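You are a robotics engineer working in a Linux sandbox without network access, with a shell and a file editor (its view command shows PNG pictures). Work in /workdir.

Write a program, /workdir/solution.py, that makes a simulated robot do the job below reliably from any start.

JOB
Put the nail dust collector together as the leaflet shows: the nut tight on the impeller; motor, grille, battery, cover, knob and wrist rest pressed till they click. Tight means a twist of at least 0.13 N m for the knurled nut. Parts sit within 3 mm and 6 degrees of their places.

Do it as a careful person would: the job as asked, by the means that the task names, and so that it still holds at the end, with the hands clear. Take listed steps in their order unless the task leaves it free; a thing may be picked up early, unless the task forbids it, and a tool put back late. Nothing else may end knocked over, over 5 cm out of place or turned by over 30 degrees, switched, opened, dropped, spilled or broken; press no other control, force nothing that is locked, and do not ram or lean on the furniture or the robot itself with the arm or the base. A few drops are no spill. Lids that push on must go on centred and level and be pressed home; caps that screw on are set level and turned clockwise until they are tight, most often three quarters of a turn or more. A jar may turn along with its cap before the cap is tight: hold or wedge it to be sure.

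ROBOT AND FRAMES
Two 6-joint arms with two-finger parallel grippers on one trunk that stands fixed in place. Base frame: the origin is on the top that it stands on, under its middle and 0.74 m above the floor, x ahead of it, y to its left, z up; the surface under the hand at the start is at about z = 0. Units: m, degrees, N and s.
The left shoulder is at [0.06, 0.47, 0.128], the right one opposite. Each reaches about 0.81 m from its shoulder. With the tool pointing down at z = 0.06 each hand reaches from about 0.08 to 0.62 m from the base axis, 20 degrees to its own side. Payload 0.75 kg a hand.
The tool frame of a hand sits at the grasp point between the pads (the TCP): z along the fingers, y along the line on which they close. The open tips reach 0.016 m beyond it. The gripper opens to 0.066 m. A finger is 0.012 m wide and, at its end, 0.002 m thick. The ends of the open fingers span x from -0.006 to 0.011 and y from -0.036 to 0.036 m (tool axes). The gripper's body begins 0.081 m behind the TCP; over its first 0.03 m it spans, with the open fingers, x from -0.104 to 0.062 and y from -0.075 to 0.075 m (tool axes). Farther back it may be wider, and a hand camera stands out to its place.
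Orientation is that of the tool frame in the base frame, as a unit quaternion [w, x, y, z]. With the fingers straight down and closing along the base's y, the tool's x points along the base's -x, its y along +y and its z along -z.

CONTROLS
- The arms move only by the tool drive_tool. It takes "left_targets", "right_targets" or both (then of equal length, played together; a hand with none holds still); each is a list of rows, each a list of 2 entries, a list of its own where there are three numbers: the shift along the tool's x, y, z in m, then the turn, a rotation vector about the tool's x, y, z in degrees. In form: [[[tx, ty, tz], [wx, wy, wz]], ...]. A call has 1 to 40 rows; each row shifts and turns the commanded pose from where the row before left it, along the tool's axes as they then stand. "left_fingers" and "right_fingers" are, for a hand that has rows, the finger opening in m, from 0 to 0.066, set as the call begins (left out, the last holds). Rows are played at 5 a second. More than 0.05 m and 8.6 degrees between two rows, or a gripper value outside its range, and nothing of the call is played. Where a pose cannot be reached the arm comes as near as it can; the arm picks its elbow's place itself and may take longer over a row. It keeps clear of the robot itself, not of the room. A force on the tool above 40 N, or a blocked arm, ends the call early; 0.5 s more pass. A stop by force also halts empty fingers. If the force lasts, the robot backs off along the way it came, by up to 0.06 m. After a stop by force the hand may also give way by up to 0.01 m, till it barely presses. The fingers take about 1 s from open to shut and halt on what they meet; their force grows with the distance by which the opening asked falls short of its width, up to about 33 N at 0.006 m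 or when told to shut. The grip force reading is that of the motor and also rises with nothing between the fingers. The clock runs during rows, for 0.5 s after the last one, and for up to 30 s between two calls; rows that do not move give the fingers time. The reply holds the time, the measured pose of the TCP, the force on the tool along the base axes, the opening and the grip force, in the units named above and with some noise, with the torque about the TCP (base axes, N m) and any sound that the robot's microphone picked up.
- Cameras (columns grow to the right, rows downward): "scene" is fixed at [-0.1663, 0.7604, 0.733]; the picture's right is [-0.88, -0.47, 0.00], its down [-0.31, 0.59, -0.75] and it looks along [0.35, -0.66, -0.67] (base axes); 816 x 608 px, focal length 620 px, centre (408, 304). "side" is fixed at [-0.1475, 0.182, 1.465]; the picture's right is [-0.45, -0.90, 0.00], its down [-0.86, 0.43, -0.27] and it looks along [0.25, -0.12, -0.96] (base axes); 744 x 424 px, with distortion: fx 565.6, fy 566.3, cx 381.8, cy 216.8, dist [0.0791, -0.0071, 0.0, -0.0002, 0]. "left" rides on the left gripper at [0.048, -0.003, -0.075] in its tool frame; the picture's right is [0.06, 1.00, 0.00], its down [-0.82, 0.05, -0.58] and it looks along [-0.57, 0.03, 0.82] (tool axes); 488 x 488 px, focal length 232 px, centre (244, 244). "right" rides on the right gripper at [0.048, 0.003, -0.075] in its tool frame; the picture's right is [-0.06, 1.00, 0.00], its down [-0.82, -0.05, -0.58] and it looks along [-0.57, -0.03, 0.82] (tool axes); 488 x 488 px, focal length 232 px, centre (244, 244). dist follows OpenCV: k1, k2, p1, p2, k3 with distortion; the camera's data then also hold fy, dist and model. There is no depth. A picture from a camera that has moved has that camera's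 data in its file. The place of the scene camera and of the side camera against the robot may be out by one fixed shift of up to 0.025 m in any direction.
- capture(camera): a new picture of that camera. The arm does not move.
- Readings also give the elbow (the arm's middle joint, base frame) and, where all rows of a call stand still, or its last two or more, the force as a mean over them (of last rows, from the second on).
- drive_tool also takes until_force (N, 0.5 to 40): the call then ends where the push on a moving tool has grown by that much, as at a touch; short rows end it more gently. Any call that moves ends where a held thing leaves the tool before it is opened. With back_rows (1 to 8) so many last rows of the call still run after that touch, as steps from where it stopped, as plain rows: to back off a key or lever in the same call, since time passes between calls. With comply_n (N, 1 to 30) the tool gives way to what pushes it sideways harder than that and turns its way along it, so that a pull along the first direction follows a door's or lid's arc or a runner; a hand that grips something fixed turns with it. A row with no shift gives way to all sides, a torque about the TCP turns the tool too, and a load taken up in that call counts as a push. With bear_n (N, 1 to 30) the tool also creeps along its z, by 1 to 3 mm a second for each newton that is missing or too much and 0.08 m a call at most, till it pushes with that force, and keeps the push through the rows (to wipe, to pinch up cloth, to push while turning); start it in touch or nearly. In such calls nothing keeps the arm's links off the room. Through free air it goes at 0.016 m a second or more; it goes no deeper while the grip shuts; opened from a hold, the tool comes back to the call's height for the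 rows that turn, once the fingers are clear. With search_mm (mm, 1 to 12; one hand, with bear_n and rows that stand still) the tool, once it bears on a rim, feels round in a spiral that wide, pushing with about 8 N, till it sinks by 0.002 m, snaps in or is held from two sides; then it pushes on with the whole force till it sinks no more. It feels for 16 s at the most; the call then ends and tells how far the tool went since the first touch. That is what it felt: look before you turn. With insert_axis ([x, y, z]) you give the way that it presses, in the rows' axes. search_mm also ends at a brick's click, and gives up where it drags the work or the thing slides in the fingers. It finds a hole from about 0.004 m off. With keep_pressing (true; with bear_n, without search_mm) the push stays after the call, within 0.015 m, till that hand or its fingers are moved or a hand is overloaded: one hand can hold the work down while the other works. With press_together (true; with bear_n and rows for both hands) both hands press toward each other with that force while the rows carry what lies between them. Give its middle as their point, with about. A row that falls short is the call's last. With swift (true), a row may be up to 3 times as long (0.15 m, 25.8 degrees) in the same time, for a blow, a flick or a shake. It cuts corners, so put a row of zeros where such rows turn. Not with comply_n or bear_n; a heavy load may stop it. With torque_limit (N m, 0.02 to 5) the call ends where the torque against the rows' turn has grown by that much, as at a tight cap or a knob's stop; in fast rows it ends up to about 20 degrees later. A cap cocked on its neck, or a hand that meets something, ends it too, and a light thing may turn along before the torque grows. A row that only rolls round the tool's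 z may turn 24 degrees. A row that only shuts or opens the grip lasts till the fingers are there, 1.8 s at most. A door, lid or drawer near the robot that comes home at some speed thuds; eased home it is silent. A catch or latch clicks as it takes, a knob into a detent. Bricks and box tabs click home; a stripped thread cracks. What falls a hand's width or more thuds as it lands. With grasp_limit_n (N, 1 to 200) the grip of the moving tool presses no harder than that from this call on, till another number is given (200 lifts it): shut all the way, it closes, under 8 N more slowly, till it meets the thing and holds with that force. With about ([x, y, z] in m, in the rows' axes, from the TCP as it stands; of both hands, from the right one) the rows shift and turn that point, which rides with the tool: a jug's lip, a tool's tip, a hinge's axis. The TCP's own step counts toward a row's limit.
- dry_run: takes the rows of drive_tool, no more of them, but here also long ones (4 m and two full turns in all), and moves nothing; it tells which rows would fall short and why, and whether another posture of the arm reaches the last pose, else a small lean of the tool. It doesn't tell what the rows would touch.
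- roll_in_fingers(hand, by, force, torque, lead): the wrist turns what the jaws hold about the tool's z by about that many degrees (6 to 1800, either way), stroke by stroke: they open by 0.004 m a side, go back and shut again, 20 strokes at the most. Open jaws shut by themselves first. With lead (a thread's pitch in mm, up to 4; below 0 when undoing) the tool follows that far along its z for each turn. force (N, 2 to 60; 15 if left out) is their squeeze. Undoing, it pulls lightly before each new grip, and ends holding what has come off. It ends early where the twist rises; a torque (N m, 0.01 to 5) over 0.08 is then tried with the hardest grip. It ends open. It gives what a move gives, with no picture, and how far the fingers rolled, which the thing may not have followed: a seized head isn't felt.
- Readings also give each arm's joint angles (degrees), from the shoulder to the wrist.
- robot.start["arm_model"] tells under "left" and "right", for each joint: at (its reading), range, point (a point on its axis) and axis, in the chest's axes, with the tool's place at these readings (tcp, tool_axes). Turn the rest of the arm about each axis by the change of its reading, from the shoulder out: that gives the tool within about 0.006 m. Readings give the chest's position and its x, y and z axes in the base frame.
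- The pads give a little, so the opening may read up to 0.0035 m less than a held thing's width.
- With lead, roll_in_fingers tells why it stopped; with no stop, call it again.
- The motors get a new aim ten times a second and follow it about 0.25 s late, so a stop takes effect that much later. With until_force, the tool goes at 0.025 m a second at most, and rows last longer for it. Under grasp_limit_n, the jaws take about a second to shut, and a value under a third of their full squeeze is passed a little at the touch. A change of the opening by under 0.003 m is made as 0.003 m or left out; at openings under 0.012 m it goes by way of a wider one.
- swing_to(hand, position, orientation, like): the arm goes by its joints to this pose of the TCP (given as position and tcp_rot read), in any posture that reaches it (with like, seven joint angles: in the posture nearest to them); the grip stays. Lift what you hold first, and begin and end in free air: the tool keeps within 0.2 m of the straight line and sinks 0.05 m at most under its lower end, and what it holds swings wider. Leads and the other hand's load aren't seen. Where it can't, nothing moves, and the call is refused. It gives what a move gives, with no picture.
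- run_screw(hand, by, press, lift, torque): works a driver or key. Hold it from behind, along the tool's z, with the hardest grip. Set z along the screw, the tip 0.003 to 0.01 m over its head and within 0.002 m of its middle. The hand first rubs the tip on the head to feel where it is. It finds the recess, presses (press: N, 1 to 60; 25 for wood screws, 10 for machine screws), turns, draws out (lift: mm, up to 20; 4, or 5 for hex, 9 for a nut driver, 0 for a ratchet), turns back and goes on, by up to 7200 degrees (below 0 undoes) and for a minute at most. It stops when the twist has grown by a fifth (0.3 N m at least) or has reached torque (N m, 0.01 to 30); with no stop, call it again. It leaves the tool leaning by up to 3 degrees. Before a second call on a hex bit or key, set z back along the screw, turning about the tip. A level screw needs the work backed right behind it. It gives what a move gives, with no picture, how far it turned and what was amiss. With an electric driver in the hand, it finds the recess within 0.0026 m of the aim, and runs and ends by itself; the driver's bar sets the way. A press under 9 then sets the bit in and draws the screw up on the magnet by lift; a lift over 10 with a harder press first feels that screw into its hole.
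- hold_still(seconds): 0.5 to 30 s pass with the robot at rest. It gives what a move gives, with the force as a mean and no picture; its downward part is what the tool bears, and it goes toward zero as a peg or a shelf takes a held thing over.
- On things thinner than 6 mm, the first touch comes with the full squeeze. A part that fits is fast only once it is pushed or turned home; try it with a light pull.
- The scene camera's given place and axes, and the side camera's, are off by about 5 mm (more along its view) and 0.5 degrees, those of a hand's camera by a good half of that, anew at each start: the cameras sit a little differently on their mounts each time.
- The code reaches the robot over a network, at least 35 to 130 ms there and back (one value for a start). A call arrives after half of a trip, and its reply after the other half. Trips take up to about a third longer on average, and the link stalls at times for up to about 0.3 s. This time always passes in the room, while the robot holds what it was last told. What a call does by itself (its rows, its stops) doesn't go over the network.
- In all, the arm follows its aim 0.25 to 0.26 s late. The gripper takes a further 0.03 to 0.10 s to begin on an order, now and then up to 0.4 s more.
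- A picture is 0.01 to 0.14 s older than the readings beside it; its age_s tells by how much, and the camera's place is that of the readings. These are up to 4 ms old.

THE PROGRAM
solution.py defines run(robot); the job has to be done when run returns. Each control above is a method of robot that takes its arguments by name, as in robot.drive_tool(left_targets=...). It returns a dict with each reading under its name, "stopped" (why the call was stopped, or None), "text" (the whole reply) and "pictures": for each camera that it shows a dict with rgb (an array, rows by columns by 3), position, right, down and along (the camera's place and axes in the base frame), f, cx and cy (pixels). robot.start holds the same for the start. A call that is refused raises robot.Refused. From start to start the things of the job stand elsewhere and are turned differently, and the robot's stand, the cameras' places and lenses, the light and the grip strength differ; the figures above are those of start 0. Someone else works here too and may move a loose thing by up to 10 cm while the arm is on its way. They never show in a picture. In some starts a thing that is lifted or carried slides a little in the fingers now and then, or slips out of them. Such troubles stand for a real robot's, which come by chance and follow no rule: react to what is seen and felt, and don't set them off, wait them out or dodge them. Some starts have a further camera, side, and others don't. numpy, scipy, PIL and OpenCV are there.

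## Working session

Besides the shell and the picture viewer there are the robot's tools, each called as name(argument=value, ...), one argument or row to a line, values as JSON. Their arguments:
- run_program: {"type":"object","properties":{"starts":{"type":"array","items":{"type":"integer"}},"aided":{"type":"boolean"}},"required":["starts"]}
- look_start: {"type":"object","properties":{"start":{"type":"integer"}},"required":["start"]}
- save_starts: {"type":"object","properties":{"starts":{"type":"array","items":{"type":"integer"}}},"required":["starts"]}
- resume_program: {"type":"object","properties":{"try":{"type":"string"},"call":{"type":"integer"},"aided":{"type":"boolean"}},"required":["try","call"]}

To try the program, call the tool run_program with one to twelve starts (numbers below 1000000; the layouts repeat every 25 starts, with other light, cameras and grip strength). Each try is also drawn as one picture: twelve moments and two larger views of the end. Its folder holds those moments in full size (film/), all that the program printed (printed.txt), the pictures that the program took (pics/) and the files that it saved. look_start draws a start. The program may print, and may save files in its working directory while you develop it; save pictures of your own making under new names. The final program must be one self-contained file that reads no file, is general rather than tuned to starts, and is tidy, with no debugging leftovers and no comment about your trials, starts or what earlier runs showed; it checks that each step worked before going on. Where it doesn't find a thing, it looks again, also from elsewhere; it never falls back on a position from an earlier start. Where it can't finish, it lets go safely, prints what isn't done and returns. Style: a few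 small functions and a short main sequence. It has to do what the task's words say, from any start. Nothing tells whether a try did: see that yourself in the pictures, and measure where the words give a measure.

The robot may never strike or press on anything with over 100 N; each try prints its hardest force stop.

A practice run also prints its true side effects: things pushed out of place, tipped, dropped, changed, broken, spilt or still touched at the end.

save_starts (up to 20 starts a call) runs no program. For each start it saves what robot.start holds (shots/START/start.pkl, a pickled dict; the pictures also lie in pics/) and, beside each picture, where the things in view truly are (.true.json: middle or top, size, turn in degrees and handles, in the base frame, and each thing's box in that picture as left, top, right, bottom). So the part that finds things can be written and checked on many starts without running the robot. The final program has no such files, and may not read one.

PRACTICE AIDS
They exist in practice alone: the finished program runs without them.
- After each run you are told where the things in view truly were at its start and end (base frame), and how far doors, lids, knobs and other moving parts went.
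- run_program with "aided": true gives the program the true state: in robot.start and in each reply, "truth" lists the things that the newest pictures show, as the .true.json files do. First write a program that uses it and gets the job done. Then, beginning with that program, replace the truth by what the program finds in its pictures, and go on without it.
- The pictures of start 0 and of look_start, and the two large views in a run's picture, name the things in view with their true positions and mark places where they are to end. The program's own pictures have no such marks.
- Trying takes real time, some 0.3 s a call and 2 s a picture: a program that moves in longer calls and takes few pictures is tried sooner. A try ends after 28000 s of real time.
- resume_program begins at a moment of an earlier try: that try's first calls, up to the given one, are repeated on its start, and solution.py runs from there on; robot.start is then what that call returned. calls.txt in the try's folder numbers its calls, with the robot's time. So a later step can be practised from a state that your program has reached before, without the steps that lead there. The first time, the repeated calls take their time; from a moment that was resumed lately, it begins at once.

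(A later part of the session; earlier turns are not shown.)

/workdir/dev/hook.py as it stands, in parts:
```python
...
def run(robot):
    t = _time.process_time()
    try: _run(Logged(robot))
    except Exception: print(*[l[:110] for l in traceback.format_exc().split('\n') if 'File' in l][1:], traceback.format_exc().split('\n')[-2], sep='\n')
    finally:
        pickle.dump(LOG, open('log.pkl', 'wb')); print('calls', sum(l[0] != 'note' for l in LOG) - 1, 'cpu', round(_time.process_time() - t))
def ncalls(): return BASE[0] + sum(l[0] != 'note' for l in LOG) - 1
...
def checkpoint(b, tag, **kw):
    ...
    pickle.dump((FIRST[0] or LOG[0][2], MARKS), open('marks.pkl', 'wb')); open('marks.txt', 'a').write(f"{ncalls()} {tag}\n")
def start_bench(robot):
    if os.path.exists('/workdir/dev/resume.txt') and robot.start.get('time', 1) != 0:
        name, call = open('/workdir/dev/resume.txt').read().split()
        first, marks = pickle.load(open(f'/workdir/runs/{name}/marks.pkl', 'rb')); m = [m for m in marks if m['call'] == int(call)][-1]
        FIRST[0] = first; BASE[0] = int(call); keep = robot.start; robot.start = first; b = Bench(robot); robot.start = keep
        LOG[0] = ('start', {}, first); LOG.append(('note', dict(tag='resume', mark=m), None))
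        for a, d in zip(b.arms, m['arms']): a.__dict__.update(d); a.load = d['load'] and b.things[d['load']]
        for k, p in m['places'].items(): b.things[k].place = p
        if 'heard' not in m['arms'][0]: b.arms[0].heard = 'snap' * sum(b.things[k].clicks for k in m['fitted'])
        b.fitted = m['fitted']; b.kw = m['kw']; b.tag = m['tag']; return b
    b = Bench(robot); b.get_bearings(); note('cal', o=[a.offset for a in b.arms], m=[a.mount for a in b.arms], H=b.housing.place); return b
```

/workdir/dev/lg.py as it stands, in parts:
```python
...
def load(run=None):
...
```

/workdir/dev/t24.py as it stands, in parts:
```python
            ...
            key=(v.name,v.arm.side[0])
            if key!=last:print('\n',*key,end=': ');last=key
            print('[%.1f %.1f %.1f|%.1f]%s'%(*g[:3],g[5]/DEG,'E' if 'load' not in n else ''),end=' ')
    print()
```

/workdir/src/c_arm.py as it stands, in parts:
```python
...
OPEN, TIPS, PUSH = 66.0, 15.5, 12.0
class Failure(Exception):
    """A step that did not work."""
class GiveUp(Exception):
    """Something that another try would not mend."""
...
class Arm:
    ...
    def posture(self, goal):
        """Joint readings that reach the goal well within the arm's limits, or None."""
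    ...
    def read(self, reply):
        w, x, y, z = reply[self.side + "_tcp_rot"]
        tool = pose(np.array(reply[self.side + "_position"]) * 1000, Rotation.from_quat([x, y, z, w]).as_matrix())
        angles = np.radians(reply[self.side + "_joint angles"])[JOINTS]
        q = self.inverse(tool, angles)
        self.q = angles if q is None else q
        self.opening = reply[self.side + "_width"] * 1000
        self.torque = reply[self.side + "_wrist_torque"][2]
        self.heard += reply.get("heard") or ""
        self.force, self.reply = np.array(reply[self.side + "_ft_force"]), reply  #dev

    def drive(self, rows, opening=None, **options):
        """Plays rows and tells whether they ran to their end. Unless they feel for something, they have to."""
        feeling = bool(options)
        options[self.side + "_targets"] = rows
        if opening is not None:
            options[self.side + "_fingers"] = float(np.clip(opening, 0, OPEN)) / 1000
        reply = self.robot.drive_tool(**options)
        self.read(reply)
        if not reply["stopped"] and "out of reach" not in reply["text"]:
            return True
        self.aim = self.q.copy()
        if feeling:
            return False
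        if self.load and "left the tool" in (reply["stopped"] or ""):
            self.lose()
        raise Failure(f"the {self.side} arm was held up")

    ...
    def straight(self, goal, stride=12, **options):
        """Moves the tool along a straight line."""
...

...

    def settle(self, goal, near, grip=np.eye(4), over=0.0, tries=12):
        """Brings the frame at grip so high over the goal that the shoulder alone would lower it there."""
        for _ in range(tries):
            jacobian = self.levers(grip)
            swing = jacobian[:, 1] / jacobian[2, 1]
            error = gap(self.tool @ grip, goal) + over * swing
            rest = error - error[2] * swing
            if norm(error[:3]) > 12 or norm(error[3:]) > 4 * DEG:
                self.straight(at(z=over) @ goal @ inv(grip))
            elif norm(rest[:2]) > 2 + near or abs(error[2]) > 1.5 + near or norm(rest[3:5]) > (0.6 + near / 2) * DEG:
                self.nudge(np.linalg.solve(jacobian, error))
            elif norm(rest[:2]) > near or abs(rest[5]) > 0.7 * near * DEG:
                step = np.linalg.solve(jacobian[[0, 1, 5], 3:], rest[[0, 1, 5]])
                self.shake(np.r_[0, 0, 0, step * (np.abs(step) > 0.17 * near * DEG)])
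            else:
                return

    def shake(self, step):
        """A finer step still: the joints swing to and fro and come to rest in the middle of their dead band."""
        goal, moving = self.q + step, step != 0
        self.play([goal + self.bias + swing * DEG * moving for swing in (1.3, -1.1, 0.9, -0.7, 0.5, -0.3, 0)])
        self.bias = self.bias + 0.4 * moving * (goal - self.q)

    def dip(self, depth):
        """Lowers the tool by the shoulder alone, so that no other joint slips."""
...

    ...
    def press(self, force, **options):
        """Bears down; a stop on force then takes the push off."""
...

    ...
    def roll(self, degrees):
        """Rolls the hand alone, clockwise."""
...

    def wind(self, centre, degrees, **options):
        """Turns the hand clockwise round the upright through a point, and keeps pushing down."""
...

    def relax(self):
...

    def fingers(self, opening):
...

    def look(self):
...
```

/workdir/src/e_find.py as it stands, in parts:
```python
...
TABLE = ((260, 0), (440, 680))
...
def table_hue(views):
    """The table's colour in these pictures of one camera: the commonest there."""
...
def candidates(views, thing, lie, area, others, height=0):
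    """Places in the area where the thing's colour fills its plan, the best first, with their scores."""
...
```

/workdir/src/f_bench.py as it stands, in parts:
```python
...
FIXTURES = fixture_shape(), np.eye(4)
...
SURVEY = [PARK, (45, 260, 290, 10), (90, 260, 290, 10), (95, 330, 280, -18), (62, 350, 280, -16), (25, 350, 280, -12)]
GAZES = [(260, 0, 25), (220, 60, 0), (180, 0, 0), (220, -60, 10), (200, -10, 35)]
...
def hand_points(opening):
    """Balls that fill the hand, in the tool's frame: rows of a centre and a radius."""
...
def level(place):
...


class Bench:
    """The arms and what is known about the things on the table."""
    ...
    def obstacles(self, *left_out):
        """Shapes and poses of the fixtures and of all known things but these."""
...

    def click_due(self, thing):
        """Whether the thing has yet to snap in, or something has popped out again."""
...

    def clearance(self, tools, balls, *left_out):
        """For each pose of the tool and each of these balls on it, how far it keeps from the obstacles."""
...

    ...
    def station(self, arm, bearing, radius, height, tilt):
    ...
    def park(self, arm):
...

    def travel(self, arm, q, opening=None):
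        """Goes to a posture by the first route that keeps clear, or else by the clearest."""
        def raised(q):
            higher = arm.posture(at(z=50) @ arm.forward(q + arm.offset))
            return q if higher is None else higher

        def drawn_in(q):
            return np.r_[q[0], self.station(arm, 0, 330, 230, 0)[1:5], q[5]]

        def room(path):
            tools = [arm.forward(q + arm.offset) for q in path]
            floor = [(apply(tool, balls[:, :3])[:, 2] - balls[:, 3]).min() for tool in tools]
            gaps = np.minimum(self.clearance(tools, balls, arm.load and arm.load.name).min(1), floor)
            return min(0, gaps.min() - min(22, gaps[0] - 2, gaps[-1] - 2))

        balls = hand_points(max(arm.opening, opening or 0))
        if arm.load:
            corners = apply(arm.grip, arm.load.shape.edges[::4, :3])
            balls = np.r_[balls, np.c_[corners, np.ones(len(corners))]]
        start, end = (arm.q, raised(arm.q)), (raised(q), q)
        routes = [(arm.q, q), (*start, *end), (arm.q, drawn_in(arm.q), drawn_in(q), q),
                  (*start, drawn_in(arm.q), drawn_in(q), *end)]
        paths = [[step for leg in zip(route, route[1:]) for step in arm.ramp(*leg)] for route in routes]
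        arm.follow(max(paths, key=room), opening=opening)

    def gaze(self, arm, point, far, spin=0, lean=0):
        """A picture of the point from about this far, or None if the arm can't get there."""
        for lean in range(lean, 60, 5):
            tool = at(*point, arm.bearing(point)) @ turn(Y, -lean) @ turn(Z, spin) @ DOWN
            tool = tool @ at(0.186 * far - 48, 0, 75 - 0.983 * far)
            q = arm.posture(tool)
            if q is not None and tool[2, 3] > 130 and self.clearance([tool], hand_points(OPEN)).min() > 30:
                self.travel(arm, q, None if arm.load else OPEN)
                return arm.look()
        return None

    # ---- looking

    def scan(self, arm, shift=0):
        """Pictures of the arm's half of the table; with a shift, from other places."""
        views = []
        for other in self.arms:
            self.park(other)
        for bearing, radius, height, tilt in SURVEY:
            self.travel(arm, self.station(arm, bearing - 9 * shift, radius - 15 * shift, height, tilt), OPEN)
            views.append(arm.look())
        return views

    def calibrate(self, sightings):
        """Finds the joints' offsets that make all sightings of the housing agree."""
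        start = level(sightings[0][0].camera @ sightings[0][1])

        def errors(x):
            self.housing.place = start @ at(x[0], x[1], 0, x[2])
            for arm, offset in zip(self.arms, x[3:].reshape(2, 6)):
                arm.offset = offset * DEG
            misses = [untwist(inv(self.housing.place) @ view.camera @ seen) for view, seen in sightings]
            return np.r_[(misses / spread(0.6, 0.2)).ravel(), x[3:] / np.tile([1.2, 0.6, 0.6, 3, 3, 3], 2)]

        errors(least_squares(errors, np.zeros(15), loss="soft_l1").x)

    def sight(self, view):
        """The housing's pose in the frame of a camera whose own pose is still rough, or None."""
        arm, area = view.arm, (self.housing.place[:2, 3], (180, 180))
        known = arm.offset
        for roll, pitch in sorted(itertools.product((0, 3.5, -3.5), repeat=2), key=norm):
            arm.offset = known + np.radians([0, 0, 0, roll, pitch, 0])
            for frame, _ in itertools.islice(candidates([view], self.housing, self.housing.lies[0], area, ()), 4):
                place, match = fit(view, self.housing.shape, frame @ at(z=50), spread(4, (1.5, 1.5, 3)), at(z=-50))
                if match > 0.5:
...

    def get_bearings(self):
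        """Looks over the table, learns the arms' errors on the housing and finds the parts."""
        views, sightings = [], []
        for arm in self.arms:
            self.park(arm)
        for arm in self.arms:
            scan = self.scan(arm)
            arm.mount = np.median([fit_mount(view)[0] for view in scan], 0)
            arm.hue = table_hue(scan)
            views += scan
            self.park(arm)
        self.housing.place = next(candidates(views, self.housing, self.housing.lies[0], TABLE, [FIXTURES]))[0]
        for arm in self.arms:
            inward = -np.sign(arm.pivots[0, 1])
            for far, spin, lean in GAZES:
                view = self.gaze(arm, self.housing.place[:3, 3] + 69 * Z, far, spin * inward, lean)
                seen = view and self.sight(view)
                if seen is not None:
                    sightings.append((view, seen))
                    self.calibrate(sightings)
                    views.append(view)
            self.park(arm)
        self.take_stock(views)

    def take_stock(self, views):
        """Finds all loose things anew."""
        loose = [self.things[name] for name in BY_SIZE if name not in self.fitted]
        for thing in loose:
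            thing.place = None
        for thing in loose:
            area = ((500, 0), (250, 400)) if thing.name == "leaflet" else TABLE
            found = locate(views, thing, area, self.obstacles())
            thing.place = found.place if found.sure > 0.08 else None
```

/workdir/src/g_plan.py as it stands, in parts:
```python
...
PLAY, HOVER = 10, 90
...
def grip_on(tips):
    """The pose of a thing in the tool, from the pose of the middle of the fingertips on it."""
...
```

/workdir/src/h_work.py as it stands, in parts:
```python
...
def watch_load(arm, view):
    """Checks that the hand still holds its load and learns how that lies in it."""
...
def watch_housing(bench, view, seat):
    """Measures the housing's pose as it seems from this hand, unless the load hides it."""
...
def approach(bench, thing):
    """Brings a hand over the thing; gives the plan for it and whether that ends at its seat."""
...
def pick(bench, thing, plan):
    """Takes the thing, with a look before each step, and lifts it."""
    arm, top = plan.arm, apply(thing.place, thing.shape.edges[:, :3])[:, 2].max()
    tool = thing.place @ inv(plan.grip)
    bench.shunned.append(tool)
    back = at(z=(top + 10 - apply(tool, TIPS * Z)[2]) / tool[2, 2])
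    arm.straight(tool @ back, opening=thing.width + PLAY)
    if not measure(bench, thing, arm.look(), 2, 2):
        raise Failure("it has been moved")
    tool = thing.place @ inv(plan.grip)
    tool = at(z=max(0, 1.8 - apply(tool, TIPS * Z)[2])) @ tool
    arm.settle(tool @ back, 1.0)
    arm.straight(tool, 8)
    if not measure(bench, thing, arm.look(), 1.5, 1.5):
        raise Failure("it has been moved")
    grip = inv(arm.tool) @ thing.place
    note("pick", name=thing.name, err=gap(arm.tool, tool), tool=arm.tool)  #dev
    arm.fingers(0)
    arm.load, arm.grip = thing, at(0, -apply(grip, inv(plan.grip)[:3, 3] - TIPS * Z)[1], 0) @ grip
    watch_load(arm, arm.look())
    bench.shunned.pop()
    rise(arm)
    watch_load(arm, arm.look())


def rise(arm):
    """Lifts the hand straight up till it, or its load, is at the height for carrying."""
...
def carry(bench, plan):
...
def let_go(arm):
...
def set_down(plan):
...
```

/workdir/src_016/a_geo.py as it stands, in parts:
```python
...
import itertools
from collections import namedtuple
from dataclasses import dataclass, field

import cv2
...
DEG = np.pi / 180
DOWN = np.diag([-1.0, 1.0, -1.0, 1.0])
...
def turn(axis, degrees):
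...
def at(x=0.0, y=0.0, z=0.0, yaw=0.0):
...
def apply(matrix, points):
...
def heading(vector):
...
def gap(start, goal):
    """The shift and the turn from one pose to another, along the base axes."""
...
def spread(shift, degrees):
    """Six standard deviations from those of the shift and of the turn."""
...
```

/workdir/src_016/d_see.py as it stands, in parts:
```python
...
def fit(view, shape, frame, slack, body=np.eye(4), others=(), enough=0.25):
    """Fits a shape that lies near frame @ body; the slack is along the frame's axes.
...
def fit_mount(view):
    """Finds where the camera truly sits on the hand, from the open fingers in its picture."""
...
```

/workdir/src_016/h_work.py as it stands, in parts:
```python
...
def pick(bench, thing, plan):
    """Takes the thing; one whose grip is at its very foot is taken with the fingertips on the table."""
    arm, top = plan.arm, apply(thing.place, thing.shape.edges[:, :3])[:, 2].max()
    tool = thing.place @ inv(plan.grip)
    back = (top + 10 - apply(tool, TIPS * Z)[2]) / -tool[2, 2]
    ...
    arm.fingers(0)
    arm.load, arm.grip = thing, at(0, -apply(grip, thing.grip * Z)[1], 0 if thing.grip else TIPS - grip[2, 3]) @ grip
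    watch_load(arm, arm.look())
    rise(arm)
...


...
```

```bash
cd /workdir && python - <<'E'
def sub(f,a,b):
    s=open(f).read();assert s.count(a)==1,(f,a,s.count(a));open(f,'w').write(s.replace(a,b))
sub('src/h_work.py','apply(grip, inv(plan.grip)[:3, 3] - TIPS * Z)[1]','apply(grip, thing.grip * Z)[1]')
sub('src/a_geo.py','from collections import namedtuple\n','from collections import namedtuple\nfrom contextlib import suppress\n')
sub('src/c_arm.py','''        reply = self.robot.drive_tool(**options)
        self.read(reply)
''','''        reply = self.robot.drive_tool(**options)
        self.read(reply)
''')
F='src/f_bench.py'
sub(F,'''    def travel(self, arm, q, opening=None):''','''    def make_way(self, arm):
        self.park(self.arms[1 - self.arms.index(arm)])

    def travel(self, arm, q, opening=None):''')
s=open(F).read()
a=s.index('    def gaze(');b=s.index('    def calibrate(')
s=s[:a]+'''    # ---- looking

    def scan(self, arm, shift):
        """Pictures of the arm's half of the table; with a shift, from other places."""
        views = []
        self.make_way(arm)
        for bearing, radius, height, tilt in SURVEY:
            self.travel(arm, self.station(arm, bearing - 9 * shift, radius - 15 * shift, height, tilt), OPEN)
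            views.append(arm.look())
        return views

    def behold(self, arm, gazes):
        """Pictures of the housing from these distances and sides; the hand leans as far as it needs to."""
        self.make_way(arm)
        for far, spin, least in gazes:
            point, inward = self.housing.place[:3, 3] + 69 * Z, -np.sign(arm.pivots[0, 1])
            for lean in range(least, 60, 5):
                tool = at(*point, arm.bearing(point)) @ turn(Y, -lean) @ turn(Z, spin * inward) @ DOWN
                tool = tool @ at(0.186 * far - 48, 0, 75 - 0.983 * far)
                q = arm.posture(tool)
                if q is not None and tool[2, 3] > 130 and self.clearance([tool], hand_points(OPEN)).min() > 30:
                    self.travel(arm, q, OPEN)
                    yield arm.look()
                    break

'''+s[b:]
s=s.replace('''        """Finds the joints' offsets that make all sightings of the housing agree."""''','''        """Finds the joints' offsets that make all sightings of the housing agree; tells whether they do."""''')
s=s.replace('''        errors(least_squares(errors, np.zeros(15), loss="soft_l1").x)
''','''        misses = errors(least_squares(errors, np.zeros(15), loss="soft_l1").x)[:-12].reshape(-1, 6)
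        note("misses", misses=misses)  #dev
        return np.percentile(norm(misses[:, :3], axis=1), 75) < 5
''')
a=s.index('    def get_bearings(');b=s.index('    def take_stock(')
s=s[:a]+'''    def learn_arms(self):
        """Sights the housing with both hands; gives the pictures if they tell the arms' errors."""
        sightings, agreed = [], False
        for arm in self.arms:
            for view in self.behold(arm, GAZES):
                if (seen := self.sight(view)) is not None:
                    sightings.append((view, seen))
                    agreed = self.calibrate(sightings)
        enough = all(sum(view.arm is arm for view, _ in sightings) > 1 for arm in self.arms)
        return [view for view, _ in sightings if agreed and enough]

    def get_bearings(self):
        """Looks over the table, learns the arms' errors on the housing and finds the parts."""
        for shift in range(3):
            views = []
            for arm in self.arms:
                scan = self.scan(arm, shift)
                arm.mount, arm.hue = np.median([fit_mount(view)[0] for view in scan], 0), table_hue(scan)
                views += scan
            self.housing.place = next(candidates(views, self.housing, self.housing.lies[0], TABLE, [FIXTURES]), [None])[0]
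            if self.housing.place is not None and (near := self.learn_arms()):
                return self.take_stock(views + near)
        raise GiveUp("the housing is nowhere to be seen")

'''+s[b:]
open(F,'w').write(s)
E
cat > src/i_fit.py <<'E'


# ---------------------------------------------------------------- fitting

ORDER = "motor impeller nut filter grille battery cover knob rest".split()
SNUG, TIGHT = 0.1, 0.2


def watch(bench, arm, seat):
    """Looks at the load and the housing; gives the load's way from its seat."""
    view = arm.look()
    watch_load(arm, view)
    watch_housing(bench, view, seat)
    return gap(bench.housing.place @ seat, arm.tool @ arm.grip)


def enter(bench, arm, seat):
    """Tries the load on its guide at one spot after another, and then feels round for it."""
    thing, spots = arm.load, np.random.default_rng(0).normal(0, 0.8, (400, 2))
    mouth = seat @ at(z=thing.entry)
    watch(bench, arm, seat)
    arm.settle(bench.housing.place @ mouth, 1.5, arm.grip, 11)
    for _ in range(4 if thing.clicks else 7):
        spot = spots[np.exp(-2 * norm(spots[:, None] - spots, axis=2) ** 2).sum(1).argmax()]
        for _ in range(2):
            watch(bench, arm, seat)
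            if not arm.settle(at(*spot) @ bench.housing.place @ mouth, 0.5, arm.grip, 5):
                break
        arm.dip(gap(bench.housing.place @ mouth, arm.tool @ arm.grip)[2] + 7)
        way = watch(bench, arm, seat)
        note("tap", name=arm.load.name, way=way, spot=spot, force=arm.force)  #dev
        say("tap", (way[:3] - thing.entry * Z).round(1))  #dev
        if way[2] < thing.entry - 2:
            return
        spots = spots[norm(spots - way[:2], axis=1) > 0.6]
        arm.dip(-7)
    arm.settle(bench.housing.place @ mouth, 0.5, arm.grip, 5)
    arm.press(6, search_mm=2.5)
    say("search")  #dev
    if watch(bench, arm, seat)[2] > thing.entry - 2:
        bench.lost = True
        raise Failure("it does not go in")


def regrip(bench, arm, nut, seat):
    """Lets go of the nut, rolls the hand back and brings it down round the nut again."""
    arm.relax()
    if bench.click_due(nut):
        arm.fingers(0)
        arm.press(22)
    arm.fingers(nut.width + 16)
    arm.straight(at(z=15) @ arm.tool)
    arm.roll(-160 - arm.rolled)
    watch_housing(bench, arm.look(), seat)
    foot = bench.housing.place @ seat
    tool = foot @ inv(grip_on(at(z=3, yaw=heading((inv(foot) @ arm.tool @ DOWN)[:, 0]))))
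    for _ in range(3):
        arm.straight(tool, 6)
        note("stroke", name="nut", way=gap(tool, arm.tool))  #dev
        if norm(gap(tool, arm.tool)[:3] / (1.6, 1.6, 2.2)) < 1:
            break
        arm.straight(at(z=15) @ tool)


def tighten(arm, centre, idle):
    """Turns on in small steps; tells whether the twist, beyond the joint's idle reading, has come up to TIGHT."""
    arm.fingers(0)
    twists = []
    for _ in range(16):
        arm.wind(centre, 2.5)
        twists.append(arm.torque - idle)
        if np.mean(twists[-2:]) > TIGHT:
            break
    say("tighten", np.round(twists, 2), round(idle, 2), round(arm.opening, 1))  #dev
    return np.mean(twists[-2:]) > TIGHT * 0.85


def screw(bench, arm, seat):
    """Runs the nut down in long strokes and tightens it where they stall; the push keeps the motor seated."""
    nut, arm.load, idle = arm.load, None, []
    for stroke in range(14):
        free = arm.wind((bench.housing.place @ seat)[:3, 3], 160 - arm.rolled, torque_limit=SNUG)
        say("w", round(arm.rolled), arm.torque, round(arm.opening), arm.heard[-3:])  #dev
        idle += [arm.torque] if free else []
        regrip(bench, arm, nut, seat)
        if free:
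            arm.fingers(nut.width - 4.5 if stroke < 7 else 0)
        elif tighten(arm, (bench.housing.place @ seat)[:3, 3], np.median(idle or SNUG)):
            return arm.relax()
    raise GiveUp("it does not come tight")


def click(bench, arm, thing, hold):
    """Presses till the snap is heard: as the thing is held, then with the fingertips on its top."""
    for force in (18, 30):
        if bench.click_due(thing):
            arm.press(force)
            say("press", force)  #dev
    let_go(arm)
    for options in ({}, {"search_mm": 2}):
        if bench.click_due(thing):
            arm.straight(at(z=35) @ arm.tool)
            arm.fingers(12)
            arm.settle(at(z=30) @ hold, 1.5)
            arm.press(30, **options)
            say("poke", gap(hold, arm.tool)[:3].round(1))  #dev


def inspect(bench, arm, thing, seat):
    """Looks whether the thing sits in its place."""
    rise(arm)
    arm.fingers(OPEN)
    view = arm.look()
    thing.place = bench.housing.place @ seat
    watch_housing(bench, view, seat)
    goal = bench.housing.place @ seat
    place, match = fit(view, thing.shape, goal, spread(1.5, 1.5), others=bench.obstacles(thing.name))
    way = gap(goal, place)
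    note("after", name=thing.name, seat=seat, way=way, match=match, place=place)  #dev
    say("seen", way[:3].round(1), round(norm(way[3:]) / DEG), round(match, 2), arm.heard)  #dev
    if bench.click_due(thing) or match < 0.3 or norm(way[:3]) > 4:
        thing.place = place if match > 0.42 else None
        raise Failure("it does not sit in its place")
    bench.fitted[thing.name] = seat
    for arm in bench.arms:
        arm.heard = ""


def insert(bench, thing, plan):
    arm, seat = plan.arm, inv(level(bench.housing.place)) @ plan.goal
    checkpoint(bench, "over " + thing.name, goal=plan.goal, side=arm.side)  #dev
    enter(bench, arm, seat)
    if thing.name == "nut":
        screw(bench, arm, seat)
    else:
        arm.straight(at(z=-2 - gap(bench.housing.place @ seat, arm.tool @ arm.grip)[2]) @ arm.tool, 6, learn=0)
    click(bench, arm, thing, bench.housing.place @ seat @ inv(plan.grip))
    inspect(bench, arm, thing, seat)


def back_off(bench, way_out):
    """Brings the hand out into the open and its load back onto the table."""
    arm = way_out.arm
    if arm.load is None and arm.squeeze > 5:
        let_go(arm)
    rise(arm)
    if arm.load:
        carry(bench, way_out)
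        set_down(way_out)


def install(bench, thing):
    """Takes the thing to its seat leg by leg, and begins anew when a step fails."""
    for _ in range(8):
        way_out = None
        try:
            checkpoint(bench, thing.name)  #dev
            plan, last = approach(bench, thing)
            say("\n" + thing.name, plan.arm.side[0], round(plan.cost, 1), "" if last else "via", round(plan.arm.reply["time"]))  #dev
            way_out = plan._replace(goal=thing.place) if last else plan
            pick(bench, thing, plan)
            carry(bench, plan)
            if last:
                return insert(bench, thing, plan)
            watch_load(plan.arm, plan.arm.look())
            set_down(plan)
        except Failure as failure:
            print(f"Trouble with the {thing.name}: {failure}.")
            if way_out:
                with suppress(Failure):
                    back_off(bench, way_out)
    raise GiveUp("all tries failed")


def run(robot):
    bench = Bench(robot)
    try:
        bench.get_bearings()
        note("cal", o=[a.offset for a in bench.arms], m=[a.mount for a in bench.arms], H=bench.housing.place)  #dev
        for name in ORDER:
            install(bench, bench.things[name])
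    except (Failure, GiveUp, robot.Refused) as failure:
        print(f"Not done: {', '.join(name for name in ORDER if name not in bench.fitted)} ({failure}).")
    for arm in bench.arms:
        with suppress(Failure, robot.Refused):
            arm.fingers(arm.opening + PLAY)
            rise(arm)
            bench.park(arm)
E
python - <<'E'
def sub(f,a,b):
    s=open(f).read();assert s.count(a)==1,(f,a,s.count(a));open(f,'w').write(s.replace(a,b))
C='/workdir/src/c_arm.py'
sub(C,'''        self.torque = reply[self.side + "_wrist_torque"][2]
''','''        self.squeeze, self.torque = reply[self.side + "_grip_force"], reply[self.side + "_wrist_torque"][2]
''')
sub(C,'''        """Brings the frame at grip so high over the goal that the shoulder alone would lower it there."""
        for _ in range(tries):''','''        """Brings the frame at grip so high over the goal that the shoulder alone would lower it there.

        Gives the number of steps that it took.
        """
        for steps in range(12):''')
sub(C,'over=0.0, tries=12):','over=0.0):')
sub(C,'''            else:
                return

    def shake''','''            else:
                break
        return steps

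    def shake''')
H='/workdir/dev/hook.py'
s=open(H).read();s=s[:s.index('def start_bench')]+'''def say(*a): print(*[str(x).replace('  ', ' ').replace('[ ', '[') for x in a], end='; ')
'''
s=s.replace("print('calls'","print('\\ncalls'")
open(H,'w').write(s)
E
cat >> dev/off.py <<'E'
def note(*a,**k):pass
def say(*a):print(*a)
E
cat dev/t9.py
```

```text
exec(open('/workdir/dev/off.py').read())
def mkbench(n):
    r=Stub();r.start=pickle.load(open(f'/workdir/shots/{n}/start.pkl','rb'));b=Bench(r);T=truth(n)
    for k,t in b.things.items():
        c,yaw=T[k]
        if k=='housing':t.place=at(c[0],c[1],0,yaw+90)
        elif k=='leaflet':t.place=at(c[0],c[1],0,yaw+90)@at(-96)
        elif k=='motor':t.place=at(c[0],c[1],0,yaw+MY)@at(-8)@t.lies[0].pose
        elif k in('battery','cover'):t.place=at(c[0],c[1],0,yaw+90)
        else:t.place=at(c[0],c[1],0,yaw)
    return b
MY=0
def desc(p,start):
    if p.cost==np.inf:return 'NONE'
    t=start@inv(p.grip);g=p.goal@inv(p.grip)
    return f"{p.arm.side[0]}{p.cost:.1f}/t{np.degrees(np.arccos(min(1,-g[2,2]))):.0f}"
if __name__=='__main__':
  for n in map(int,sys.argv[1:]):
    b=mkbench(n);out=[];t0=time.time()
    for name in 'motor impeller nut filter grille battery cover knob rest'.split():
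        t=b.things[name];s=name[:3]+':'
        for k in range(3):
            try:p,fin=Planner(b,t).next_leg()
            except Failure:s+='NONE';break
            s+=desc(p,t.place)
            if fin:break
            s+=f'>({p.goal[0,3]:.0f},{p.goal[1,3]:.0f})';t.place=level(p.goal) if p.goal[2,2]>.5 else p.goal
        out.append(s);b.fitted[name]=t.seat
    print(n,' '.join(out),f'{time.time()-t0:.0f}s',flush=True)
```

```bash
cd /workdir; ls; ls src dev; wc -l src/*.py; cat dev/mk.sh dev/hook.py
```

```text
dev
pics
runs
shots
solution.py
src
src_016
start0
dev:
Ts.pkl
Ts2.pkl
Ts3.pkl
W005.pkl
an1.py
ba.py
base0.py
base1.py
cal007.pkl
f1.py
f2.py
geo.py
h1.py
h2.py
h3.py
h4.py
hook.py
k1.py
k2.py
k3.py
k4.py
k5.py
kin.pkl
lay.py
leaf.py
lg.py
m.png
m0.png
m14.png
m2.png
mk.sh
mont.py
off.py
p1.py
p2.py
plan_a.txt
plot.py
rs.sh
sh.py
st.py
t1.py
t10.py
t11.py
t12.py
t13.py
t14.py
t15.py
t16.py
t17.py
t18.py
t19.py
t2.py
t20.py
t21.py
t22.py
t23.py
t24.py
t25.py
t26.py
t27.py
t28.py
t29.py
t3.py
t30.py
t31.py
t32.py
t4.py
t5.py
t6.py
t7.py
t8.py
t9.py
v1.py
x1.py
x2.py
x3.py
x4.py
x5.py
x6.py
x7.py

src:
a_geo.py
b_parts.py
c_arm.py
d_see.py
e_find.py
f_bench.py
g_plan.py
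h_work.py
i_fit.py
  134 src/a_geo.py
  123 src/b_parts.py
  252 src/c_arm.py
  166 src/d_see.py
  105 src/e_find.py
  179 src/f_bench.py
  126 src/g_plan.py
  144 src/h_work.py
  188 src/i_fit.py
 1417 total
#!/bin/bash
# usage: mk.sh file... : builds solution.py from src + extra + hook
cd /workdir; cat "$@" dev/hook.py > solution.py; python -c "import ast;ast.parse(open('solution.py').read())"; wc -l solution.py


# ======== development wrapper (not part of the final program)
import pickle, os, time as _time, traceback
np.set_printoptions(precision=2, suppress=True, linewidth=170)
LOG = []
class Logged:
    def __init__(s, robot):
        s._r = robot; s.start = robot.start; s.Refused = robot.Refused; LOG.append(('start', {}, robot.start))
    def __getattr__(s, name):
        def call(**kw):
            r = getattr(s._r, name)(**kw); LOG.append((name, kw, r)); return r
        return call
def note(tag, **kw): LOG.append(('note', dict(tag=tag, **kw), None))
_run = run
def run(robot):
    t = _time.process_time()
    try: _run(Logged(robot))
    except Exception: print(*[l[:110] for l in traceback.format_exc().split('\n') if 'File' in l][1:], traceback.format_exc().split('\n')[-2], sep='\n')
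    finally:
        pickle.dump(LOG, open('log.pkl', 'wb')); print('\ncalls', sum(l[0] != 'note' for l in LOG) - 1, 'cpu', round(_time.process_time() - t))
def ncalls(): return BASE[0] + sum(l[0] != 'note' for l in LOG) - 1
BASE, MARKS, FIRST = [0], [], [None]
def checkpoint(b, tag, **kw):
    last = [l[2] for l in LOG if l[2] and 'time' in l[2]][-1]
    arms = [{**{k: getattr(a, k) for k in ('mount', 'offset', 'bias', 'aim', 'q', 'hue', 'grip', 'opening', 'force', 'reply', 'heard')}, 'load': a.load and a.load.name} for a in b.arms]
    MARKS.append(pickle.loads(pickle.dumps(dict(tag=tag, call=ncalls(), time=last['time'], arms=arms, places={k: t.place for k, t in b.things.items()}, fitted=b.fitted, kw=kw))))
    pickle.dump((FIRST[0] or LOG[0][2], MARKS), open('marks.pkl', 'wb')); open('marks.txt', 'a').write(f"{ncalls()} {tag}\n")
def say(*a): print(*[str(x).replace('  ', ' ').replace('[ ', '[') for x in a], end='; ')
```

```bash
cd /workdir; cat src/a*.py src/b*.py
```

```text
"""Puts the nail dust collector together with two arms and their hand cameras.

Lengths are in mm, poses are 4x4 matrices in the base frame, joint angles are in radians.
"""
import itertools
from collections import namedtuple
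from contextlib import suppress
from dataclasses import dataclass, field

import cv2
import numpy as np
from numpy.linalg import inv, norm
from scipy.optimize import least_squares
from scipy.spatial.transform import Rotation

X, Y, Z = np.eye(3)
DEG = np.pi / 180
DOWN = np.diag([-1.0, 1.0, -1.0, 1.0])


# ---------------------------------------------------------------- geometry

def pose(position=(0, 0, 0), rotation=np.eye(3)):
    matrix = np.eye(4)
    matrix[:3, :3], matrix[:3, 3] = rotation, position
    return matrix


def twist(vector):
    """The pose made of a shift and a rotation vector."""
    return pose(vector[:3], cv2.Rodrigues(np.array(vector[3:], float))[0])


def untwist(matrix):
    return np.r_[matrix[:3, 3], Rotation.from_matrix(matrix[:3, :3]).as_rotvec()]


def turn(axis, degrees):
    return twist(np.r_[0, 0, 0, axis * degrees * DEG])


def at(x=0.0, y=0.0, z=0.0, yaw=0.0):
    return pose((x, y, z)) @ turn(Z, yaw)


def apply(matrix, points):
    return points @ matrix[:3, :3].T + matrix[:3, 3]


def heading(vector):
    return np.arctan2(vector[1], vector[0]) / DEG


def gap(start, goal):
    """The shift and the turn from one pose to another, along the base axes."""
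    return np.r_[goal[:3, 3] - start[:3, 3], untwist(goal @ inv(start))[3:]]


def spread(shift, degrees):
    """Six standard deviations from those of the shift and of the turn."""
    return np.r_[np.ones(3) * shift, np.ones(3) * degrees * DEG]


def box(a, b, z0, z1, r=0.0, x=0.0, y=0.0, soft=0.0):
    """An upright prism with the half sides a and b, the corner radius r and rims of the radius soft."""
    return x, y, a, b, r, z0, z1, soft


def disc(r, z0, z1, x=0.0, y=0.0):
    return box(r, r, z0, z1, r, x, y)


def distance(prism, points):
    def corner(u, v, r):
        return np.hypot(np.maximum(u + r, 0), np.maximum(v + r, 0)) + np.minimum(np.maximum(u, v) + r, 0) - r

    x, y, a, b, r, z0, z1, soft = prism
    side = corner(np.abs(points[..., 0] - x) - a, np.abs(points[..., 1] - y) - b, r)
    return corner(side, np.maximum(z0 - points[..., 2], points[..., 2] - z1), soft)


def line(start, end, count):
    """Edge samples along a line: rows of a point and a direction."""
    start, end = np.array(start, float), np.array(end, float)
    points = start + np.outer((np.arange(count) + 0.5) / count, end - start)
    return np.c_[points, np.tile((end - start) / norm(end - start), (count, 1))]


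def rim(prism, z, step):
    """Edge samples round a prism at the height z."""
    x, y, a, b, r = prism[:5]
    corners = np.array([(a - r, b - r, 0), (r - a, b - r, 0), (r - a, r - b, 0), (a - r, r - b, 0)]) + (x, y, z)
    samples = []
    for k, (corner, following) in enumerate(zip(corners, np.roll(corners, -1, 0))):
        count = round(r * np.pi / 2 / step)
        angle = (k + (np.arange(count) + 0.5) / max(count, 1)) * np.pi / 2
        out = np.c_[np.cos(angle), np.sin(angle), 0 * angle]
        samples.append(np.c_[corner + r * out, np.cross(Z, out)])
        out = r * turn(Z, 90 * k + 90)[:3, 0]
        if norm(following - corner) > 1:
            samples.append(line(corner + out, following + out, max(1, int(norm(following - corner) / step))))
    return np.vstack(samples)


def moved(matrix, samples):
    return np.c_[apply(matrix, samples[:, :3]), samples[:, 3:] @ matrix[:3, :3].T]


class Shape:
    """Prisms less hollows, with the edges and the round walls that show in a picture.

    Each wall is a disc and the frame that it stands in. Blanks are parts of another colour.
    """

    def __init__(self, solids, edges, hollows=(), walls=(), blanks=()):
        self.solids, self.edges, self.hollows, self.walls, self.blanks = solids, np.vstack(edges), hollows, walls, blanks
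        self.radius = max(np.hypot(abs(x) + a - r, abs(y) + b - r) + r for x, y, a, b, r, *_ in solids)

    def distance(self, points):
        result = np.min([distance(solid, points) for solid in self.solids], 0)
        for hollow in self.hollows:
            result = np.maximum(result, -distance(hollow, points))
        return result

    def outline(self, eye):
        """The edges and, as seen from the eye, the flanks of the round walls."""
        samples = [self.edges]
        for (x, y, r, _, _, z0, z1, _), frame in self.walls:
            towards = apply(inv(frame), eye)[:2] - (x, y)
            half = np.arccos(min(1, r / norm(towards))) / DEG
            for angle in heading(towards) + np.array([half, -half]):
                foot = (x, y, 0) + r * turn(Z, angle)[:3, 0]
                samples.append(moved(frame, line(foot + z0 * Z, foot + z1 * Z, int(np.clip((z1 - z0) / 2, 2, 30)))))
        return np.vstack(samples)


# ---------------------------------------------------------------- the kit

WELL, BAY, SHAFT, PEGS = (-20.15, 30.0), (-2.1, -71.2), (-69.0, -71.0), (72.0, 0.0)


def housing_shape():
    body, bay = box(95, 105, 3, 69, 7.5), box(35.7, 19.7, 40, 99, 0, *BAY)
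    recess, tray = box(67.2, 67.2, 61, 99, 0, *WELL), box(63.2, 63.2, 45.6, 99, 0, *WELL)
    well, seat = disc(57.8, 11, 99, *WELL), box(16.7, 16.7, 5, 99, 0, *WELL)
    pins = [disc(3, 69, 80, *SHAFT), disc(4, 69, 81, PEGS[0], -60), disc(4, 69, 81, PEGS[0], 60)]
    edges = [rim(body, 69, 7), rim(body, 3, 14), rim(recess, 69, 9), rim(bay, 69, 7),
             rim(well, 45.6, 10), rim(well, 11, 10), rim(seat, 11, 6)]
    edges += [rim(box(3, 3, 0, 0, 0, WELL[0], WELL[1] + y), 5, 6) for y in (-8, 8)]
    return Shape([body, *pins], edges, [recess, tray, well, seat, bay])


def leaflet_shape(lean=153):
    steps = [box(95 - k * lean / 16, 210, 0, 33 * k + 33, 0, 95 + k * lean / 16, 0) for k in range(8)]
    corners = [(0, -210, 0), (0, 210, 0), (lean, 210, 265), (lean, -210, 265)]
    return Shape(steps, [line(corners[k - 1], corners[k], 25) for k in range(4)])


def motor_shape(a=16, t=6, r=14.5, h=18, s=2.2):
    plate, can, shaft = box(a, a, 0, t), disc(r, t, h), disc(s, h, 40)
    corners = [line((x, y, 0), (x, y, t), 2) for x in (a, -a) for y in (a, -a)]
    return Shape([plate, can, shaft], [rim(plate, 0, 3), rim(plate, t, 3), rim(can, h, 3), rim(shaft, 40, 3), *corners],
                 walls=[(can, at()), (shaft, at())])


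def impeller_shape(r=51.65, t=2, hub=11.7, hole=3.25):
    plate, boss = disc(r, 0, t), disc(hub, t, 12)
    return Shape([plate, boss], [rim(plate, t, 5), rim(boss, 12, 2.5), rim(disc(hole, 0, 12), 12, 1.5)])


def nut_shape(top=11.38, r=11.75, hole=3.25):
    return Shape([disc(top, 0, 9)], [rim(disc(top, 0, 9), 9, 2), rim(disc(hole, 0, 9), 9, 1.5), rim(disc(r, 0, 9), 0, 3)])


def filter_shape(a=62.5, t=13, inner=57.35, bar=3.95, r=8.6):
    frame, knob = box(a, a, 0, t), disc(r, t, 26)
    panes = [box((inner - bar) / 2, inner, -1, t + 0.1, 0, side * (inner + bar) / 2) for side in (1, -1)]
    return Shape([frame, knob], [rim(frame, t, 5), rim(frame, 0, 9), rim(knob, 26, 2.5), *(rim(p, t, 7) for p in panes)],
                 blanks=panes)


def grille_shape(a=66.5, t=5, inner=59.7, r=16.45):
    frame, knob = box(a, a, 0, t), disc(r, t, 17)
    return Shape([frame, knob], [rim(frame, t, 5), rim(frame, 0, 9), rim(box(inner, inner, 0, t), t, 7), rim(knob, 17, 3)])


def block_shape(a, b, h, r):
    body = box(a, b, 0, h, r)
    return Shape([body], [rim(body, h, 3), rim(body, 0, 4)])


def knob_shape(top=11.1, r=11.8, h=14.8):
    return Shape([disc(top, 0, h)], [rim(disc(top, 0, h), h, 2), rim(disc(r, 0, h), 0, 3)], walls=[(disc(r, 1, h - 3), at())])


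def rest_shape(a=90, b=19, h=13, r=8):
    """A cushion: all of its edges are rounded, so that only their flanks show."""
    walls = [(disc(r, r - w, w - r, i * (u - r), j * (v - r)), at(z=h) @ frame) for i in (1, -1) for j in (1, -1)
             for u, v, w, frame in ((a, b, h, at()), (h, b, a, turn(Y, 90)), (a, h, b, turn(X, 90)))]
    core = [rim(box(a - r - 1, b - r - 1, 0, 0), z, 8) for z in (1.5, 2 * h - 1.5)]
    return Shape([box(a, b, 0, 2 * h, r, soft=r)], core, walls=walls)


@dataclass
class Lie:
    """One way in which a thing can lie on the table."""
    levels: tuple  # two heights between which its plan stays the same
    period: float  # the turn after which it looks the same, 0 if it is round
    pose: np.ndarray = field(default_factory=at)


@dataclass
class Thing:
    """Something on the table, with all that is needed to find it, hold it and fit it."""
    name: str
    shape: Shape
    colour: tuple  # ranges of red over green, blue over green and brightness, in logs against the table
    lies: list
    width: float = 0.0  # between the fingers
    grip: float = 0.0  # height of the fingertips over its foot
    seat: np.ndarray = None  # its pose in the housing
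    entry: float = 0.0  # how far over its seat it meets its guide
    clicks: bool = True
    round: bool = True  # the fingers may take it from any side
    place: np.ndarray = None  # its pose as last seen


ANY = (-9, 9)
WHITE, METAL = ((0.11, 0.36), (-0.03, 0.2), (-0.9, 9)), ((0.09, 0.36), (-0.01, 0.3), ANY)
GREY, MINT = ((0.06, 0.36), (0.04, 0.3), (-9, 0.1)), ((-0.1, 0.12), (-0.05, 0.16), (0.1, 9))
ORANGE, BRASS = ((0.6, 9), (-9, -0.2), ANY), ((0.1, 0.62), (-9, -0.1), ANY)
BLUE, GREEN, PINK = ((-9, 0.05), (0.22, 9), ANY), ((-9, -0.11), (-9, 0.05), ANY), ((0.38, 9), (-0.05, 0.45), ANY)


def kit():
    on_its_side = Lie((15, 15), 360, at(-12, 0, 16.4) @ turn(Y, 94.4))
    return [
        Thing("housing", housing_shape(), WHITE, [Lie((5, 67), 360)]),
        Thing("leaflet", leaflet_shape(), WHITE, [Lie((0, 1), 360)]),
        Thing("motor", motor_shape(), METAL, [on_its_side, Lie((2, 8), 90)], 29, 9, at(*WELL, 6), 5),
        Thing("impeller", impeller_shape(), ORANGE, [Lie((0, 3), 0)], 23.4, 4.5, at(*WELL, 24), 22, clicks=False),
        Thing("nut", nut_shape(), BRASS, [Lie((2, 8), 0)], 24, 2, at(*WELL, 36), 10, clicks=False),
        Thing("filter", filter_shape(), BLUE, [Lie((12, 12), 180)], 17.2, 15.5, at(*WELL, 49), 15, clicks=False),
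        Thing("grille", grille_shape(), GREY, [Lie((2, 5), 90)], 32.9, 7.5, at(*WELL, 64), 5),
        Thing("battery", block_shape(34.8, 18.6, 42, 1), GREEN, [Lie((4, 40), 180)], 38, 32.5, at(*BAY, 40), 29, round=False),
        Thing("cover", block_shape(38.5, 22.5, 16, 3), MINT, [Lie((15, 15), 180)], 45, 4, at(*BAY, 70), 12, round=False),
        Thing("knob", knob_shape(), METAL, [Lie((3, 14), 0)], 24, 4, at(*SHAFT, 70), 11),
        Thing("rest", rest_shape(), PINK, [Lie((6, 20), 180)], 38, 6, at(*PEGS, 70, 90), 11, round=False),
    ]


def fixture_shape():
    """The robot's own post and the feet of its arms, with the room that it keeps round its shoulders."""
    pole = [disc(22, z, z + 25, -0.33 * (z - 88)) for z in range(100, 500, 25)]
    feet = [prism for y in (470, -470)
            for prism in (disc(106, 0, 25, 60, y), box(80, 70, 0, 60, 0, -60, y), disc(70, 0, 70, 60, y), disc(92, 70, 170, 60, y))]
    return Shape([disc(50, 0, 60), disc(33, 0, 105), *pole, *feet], [np.zeros((0, 6))])
```

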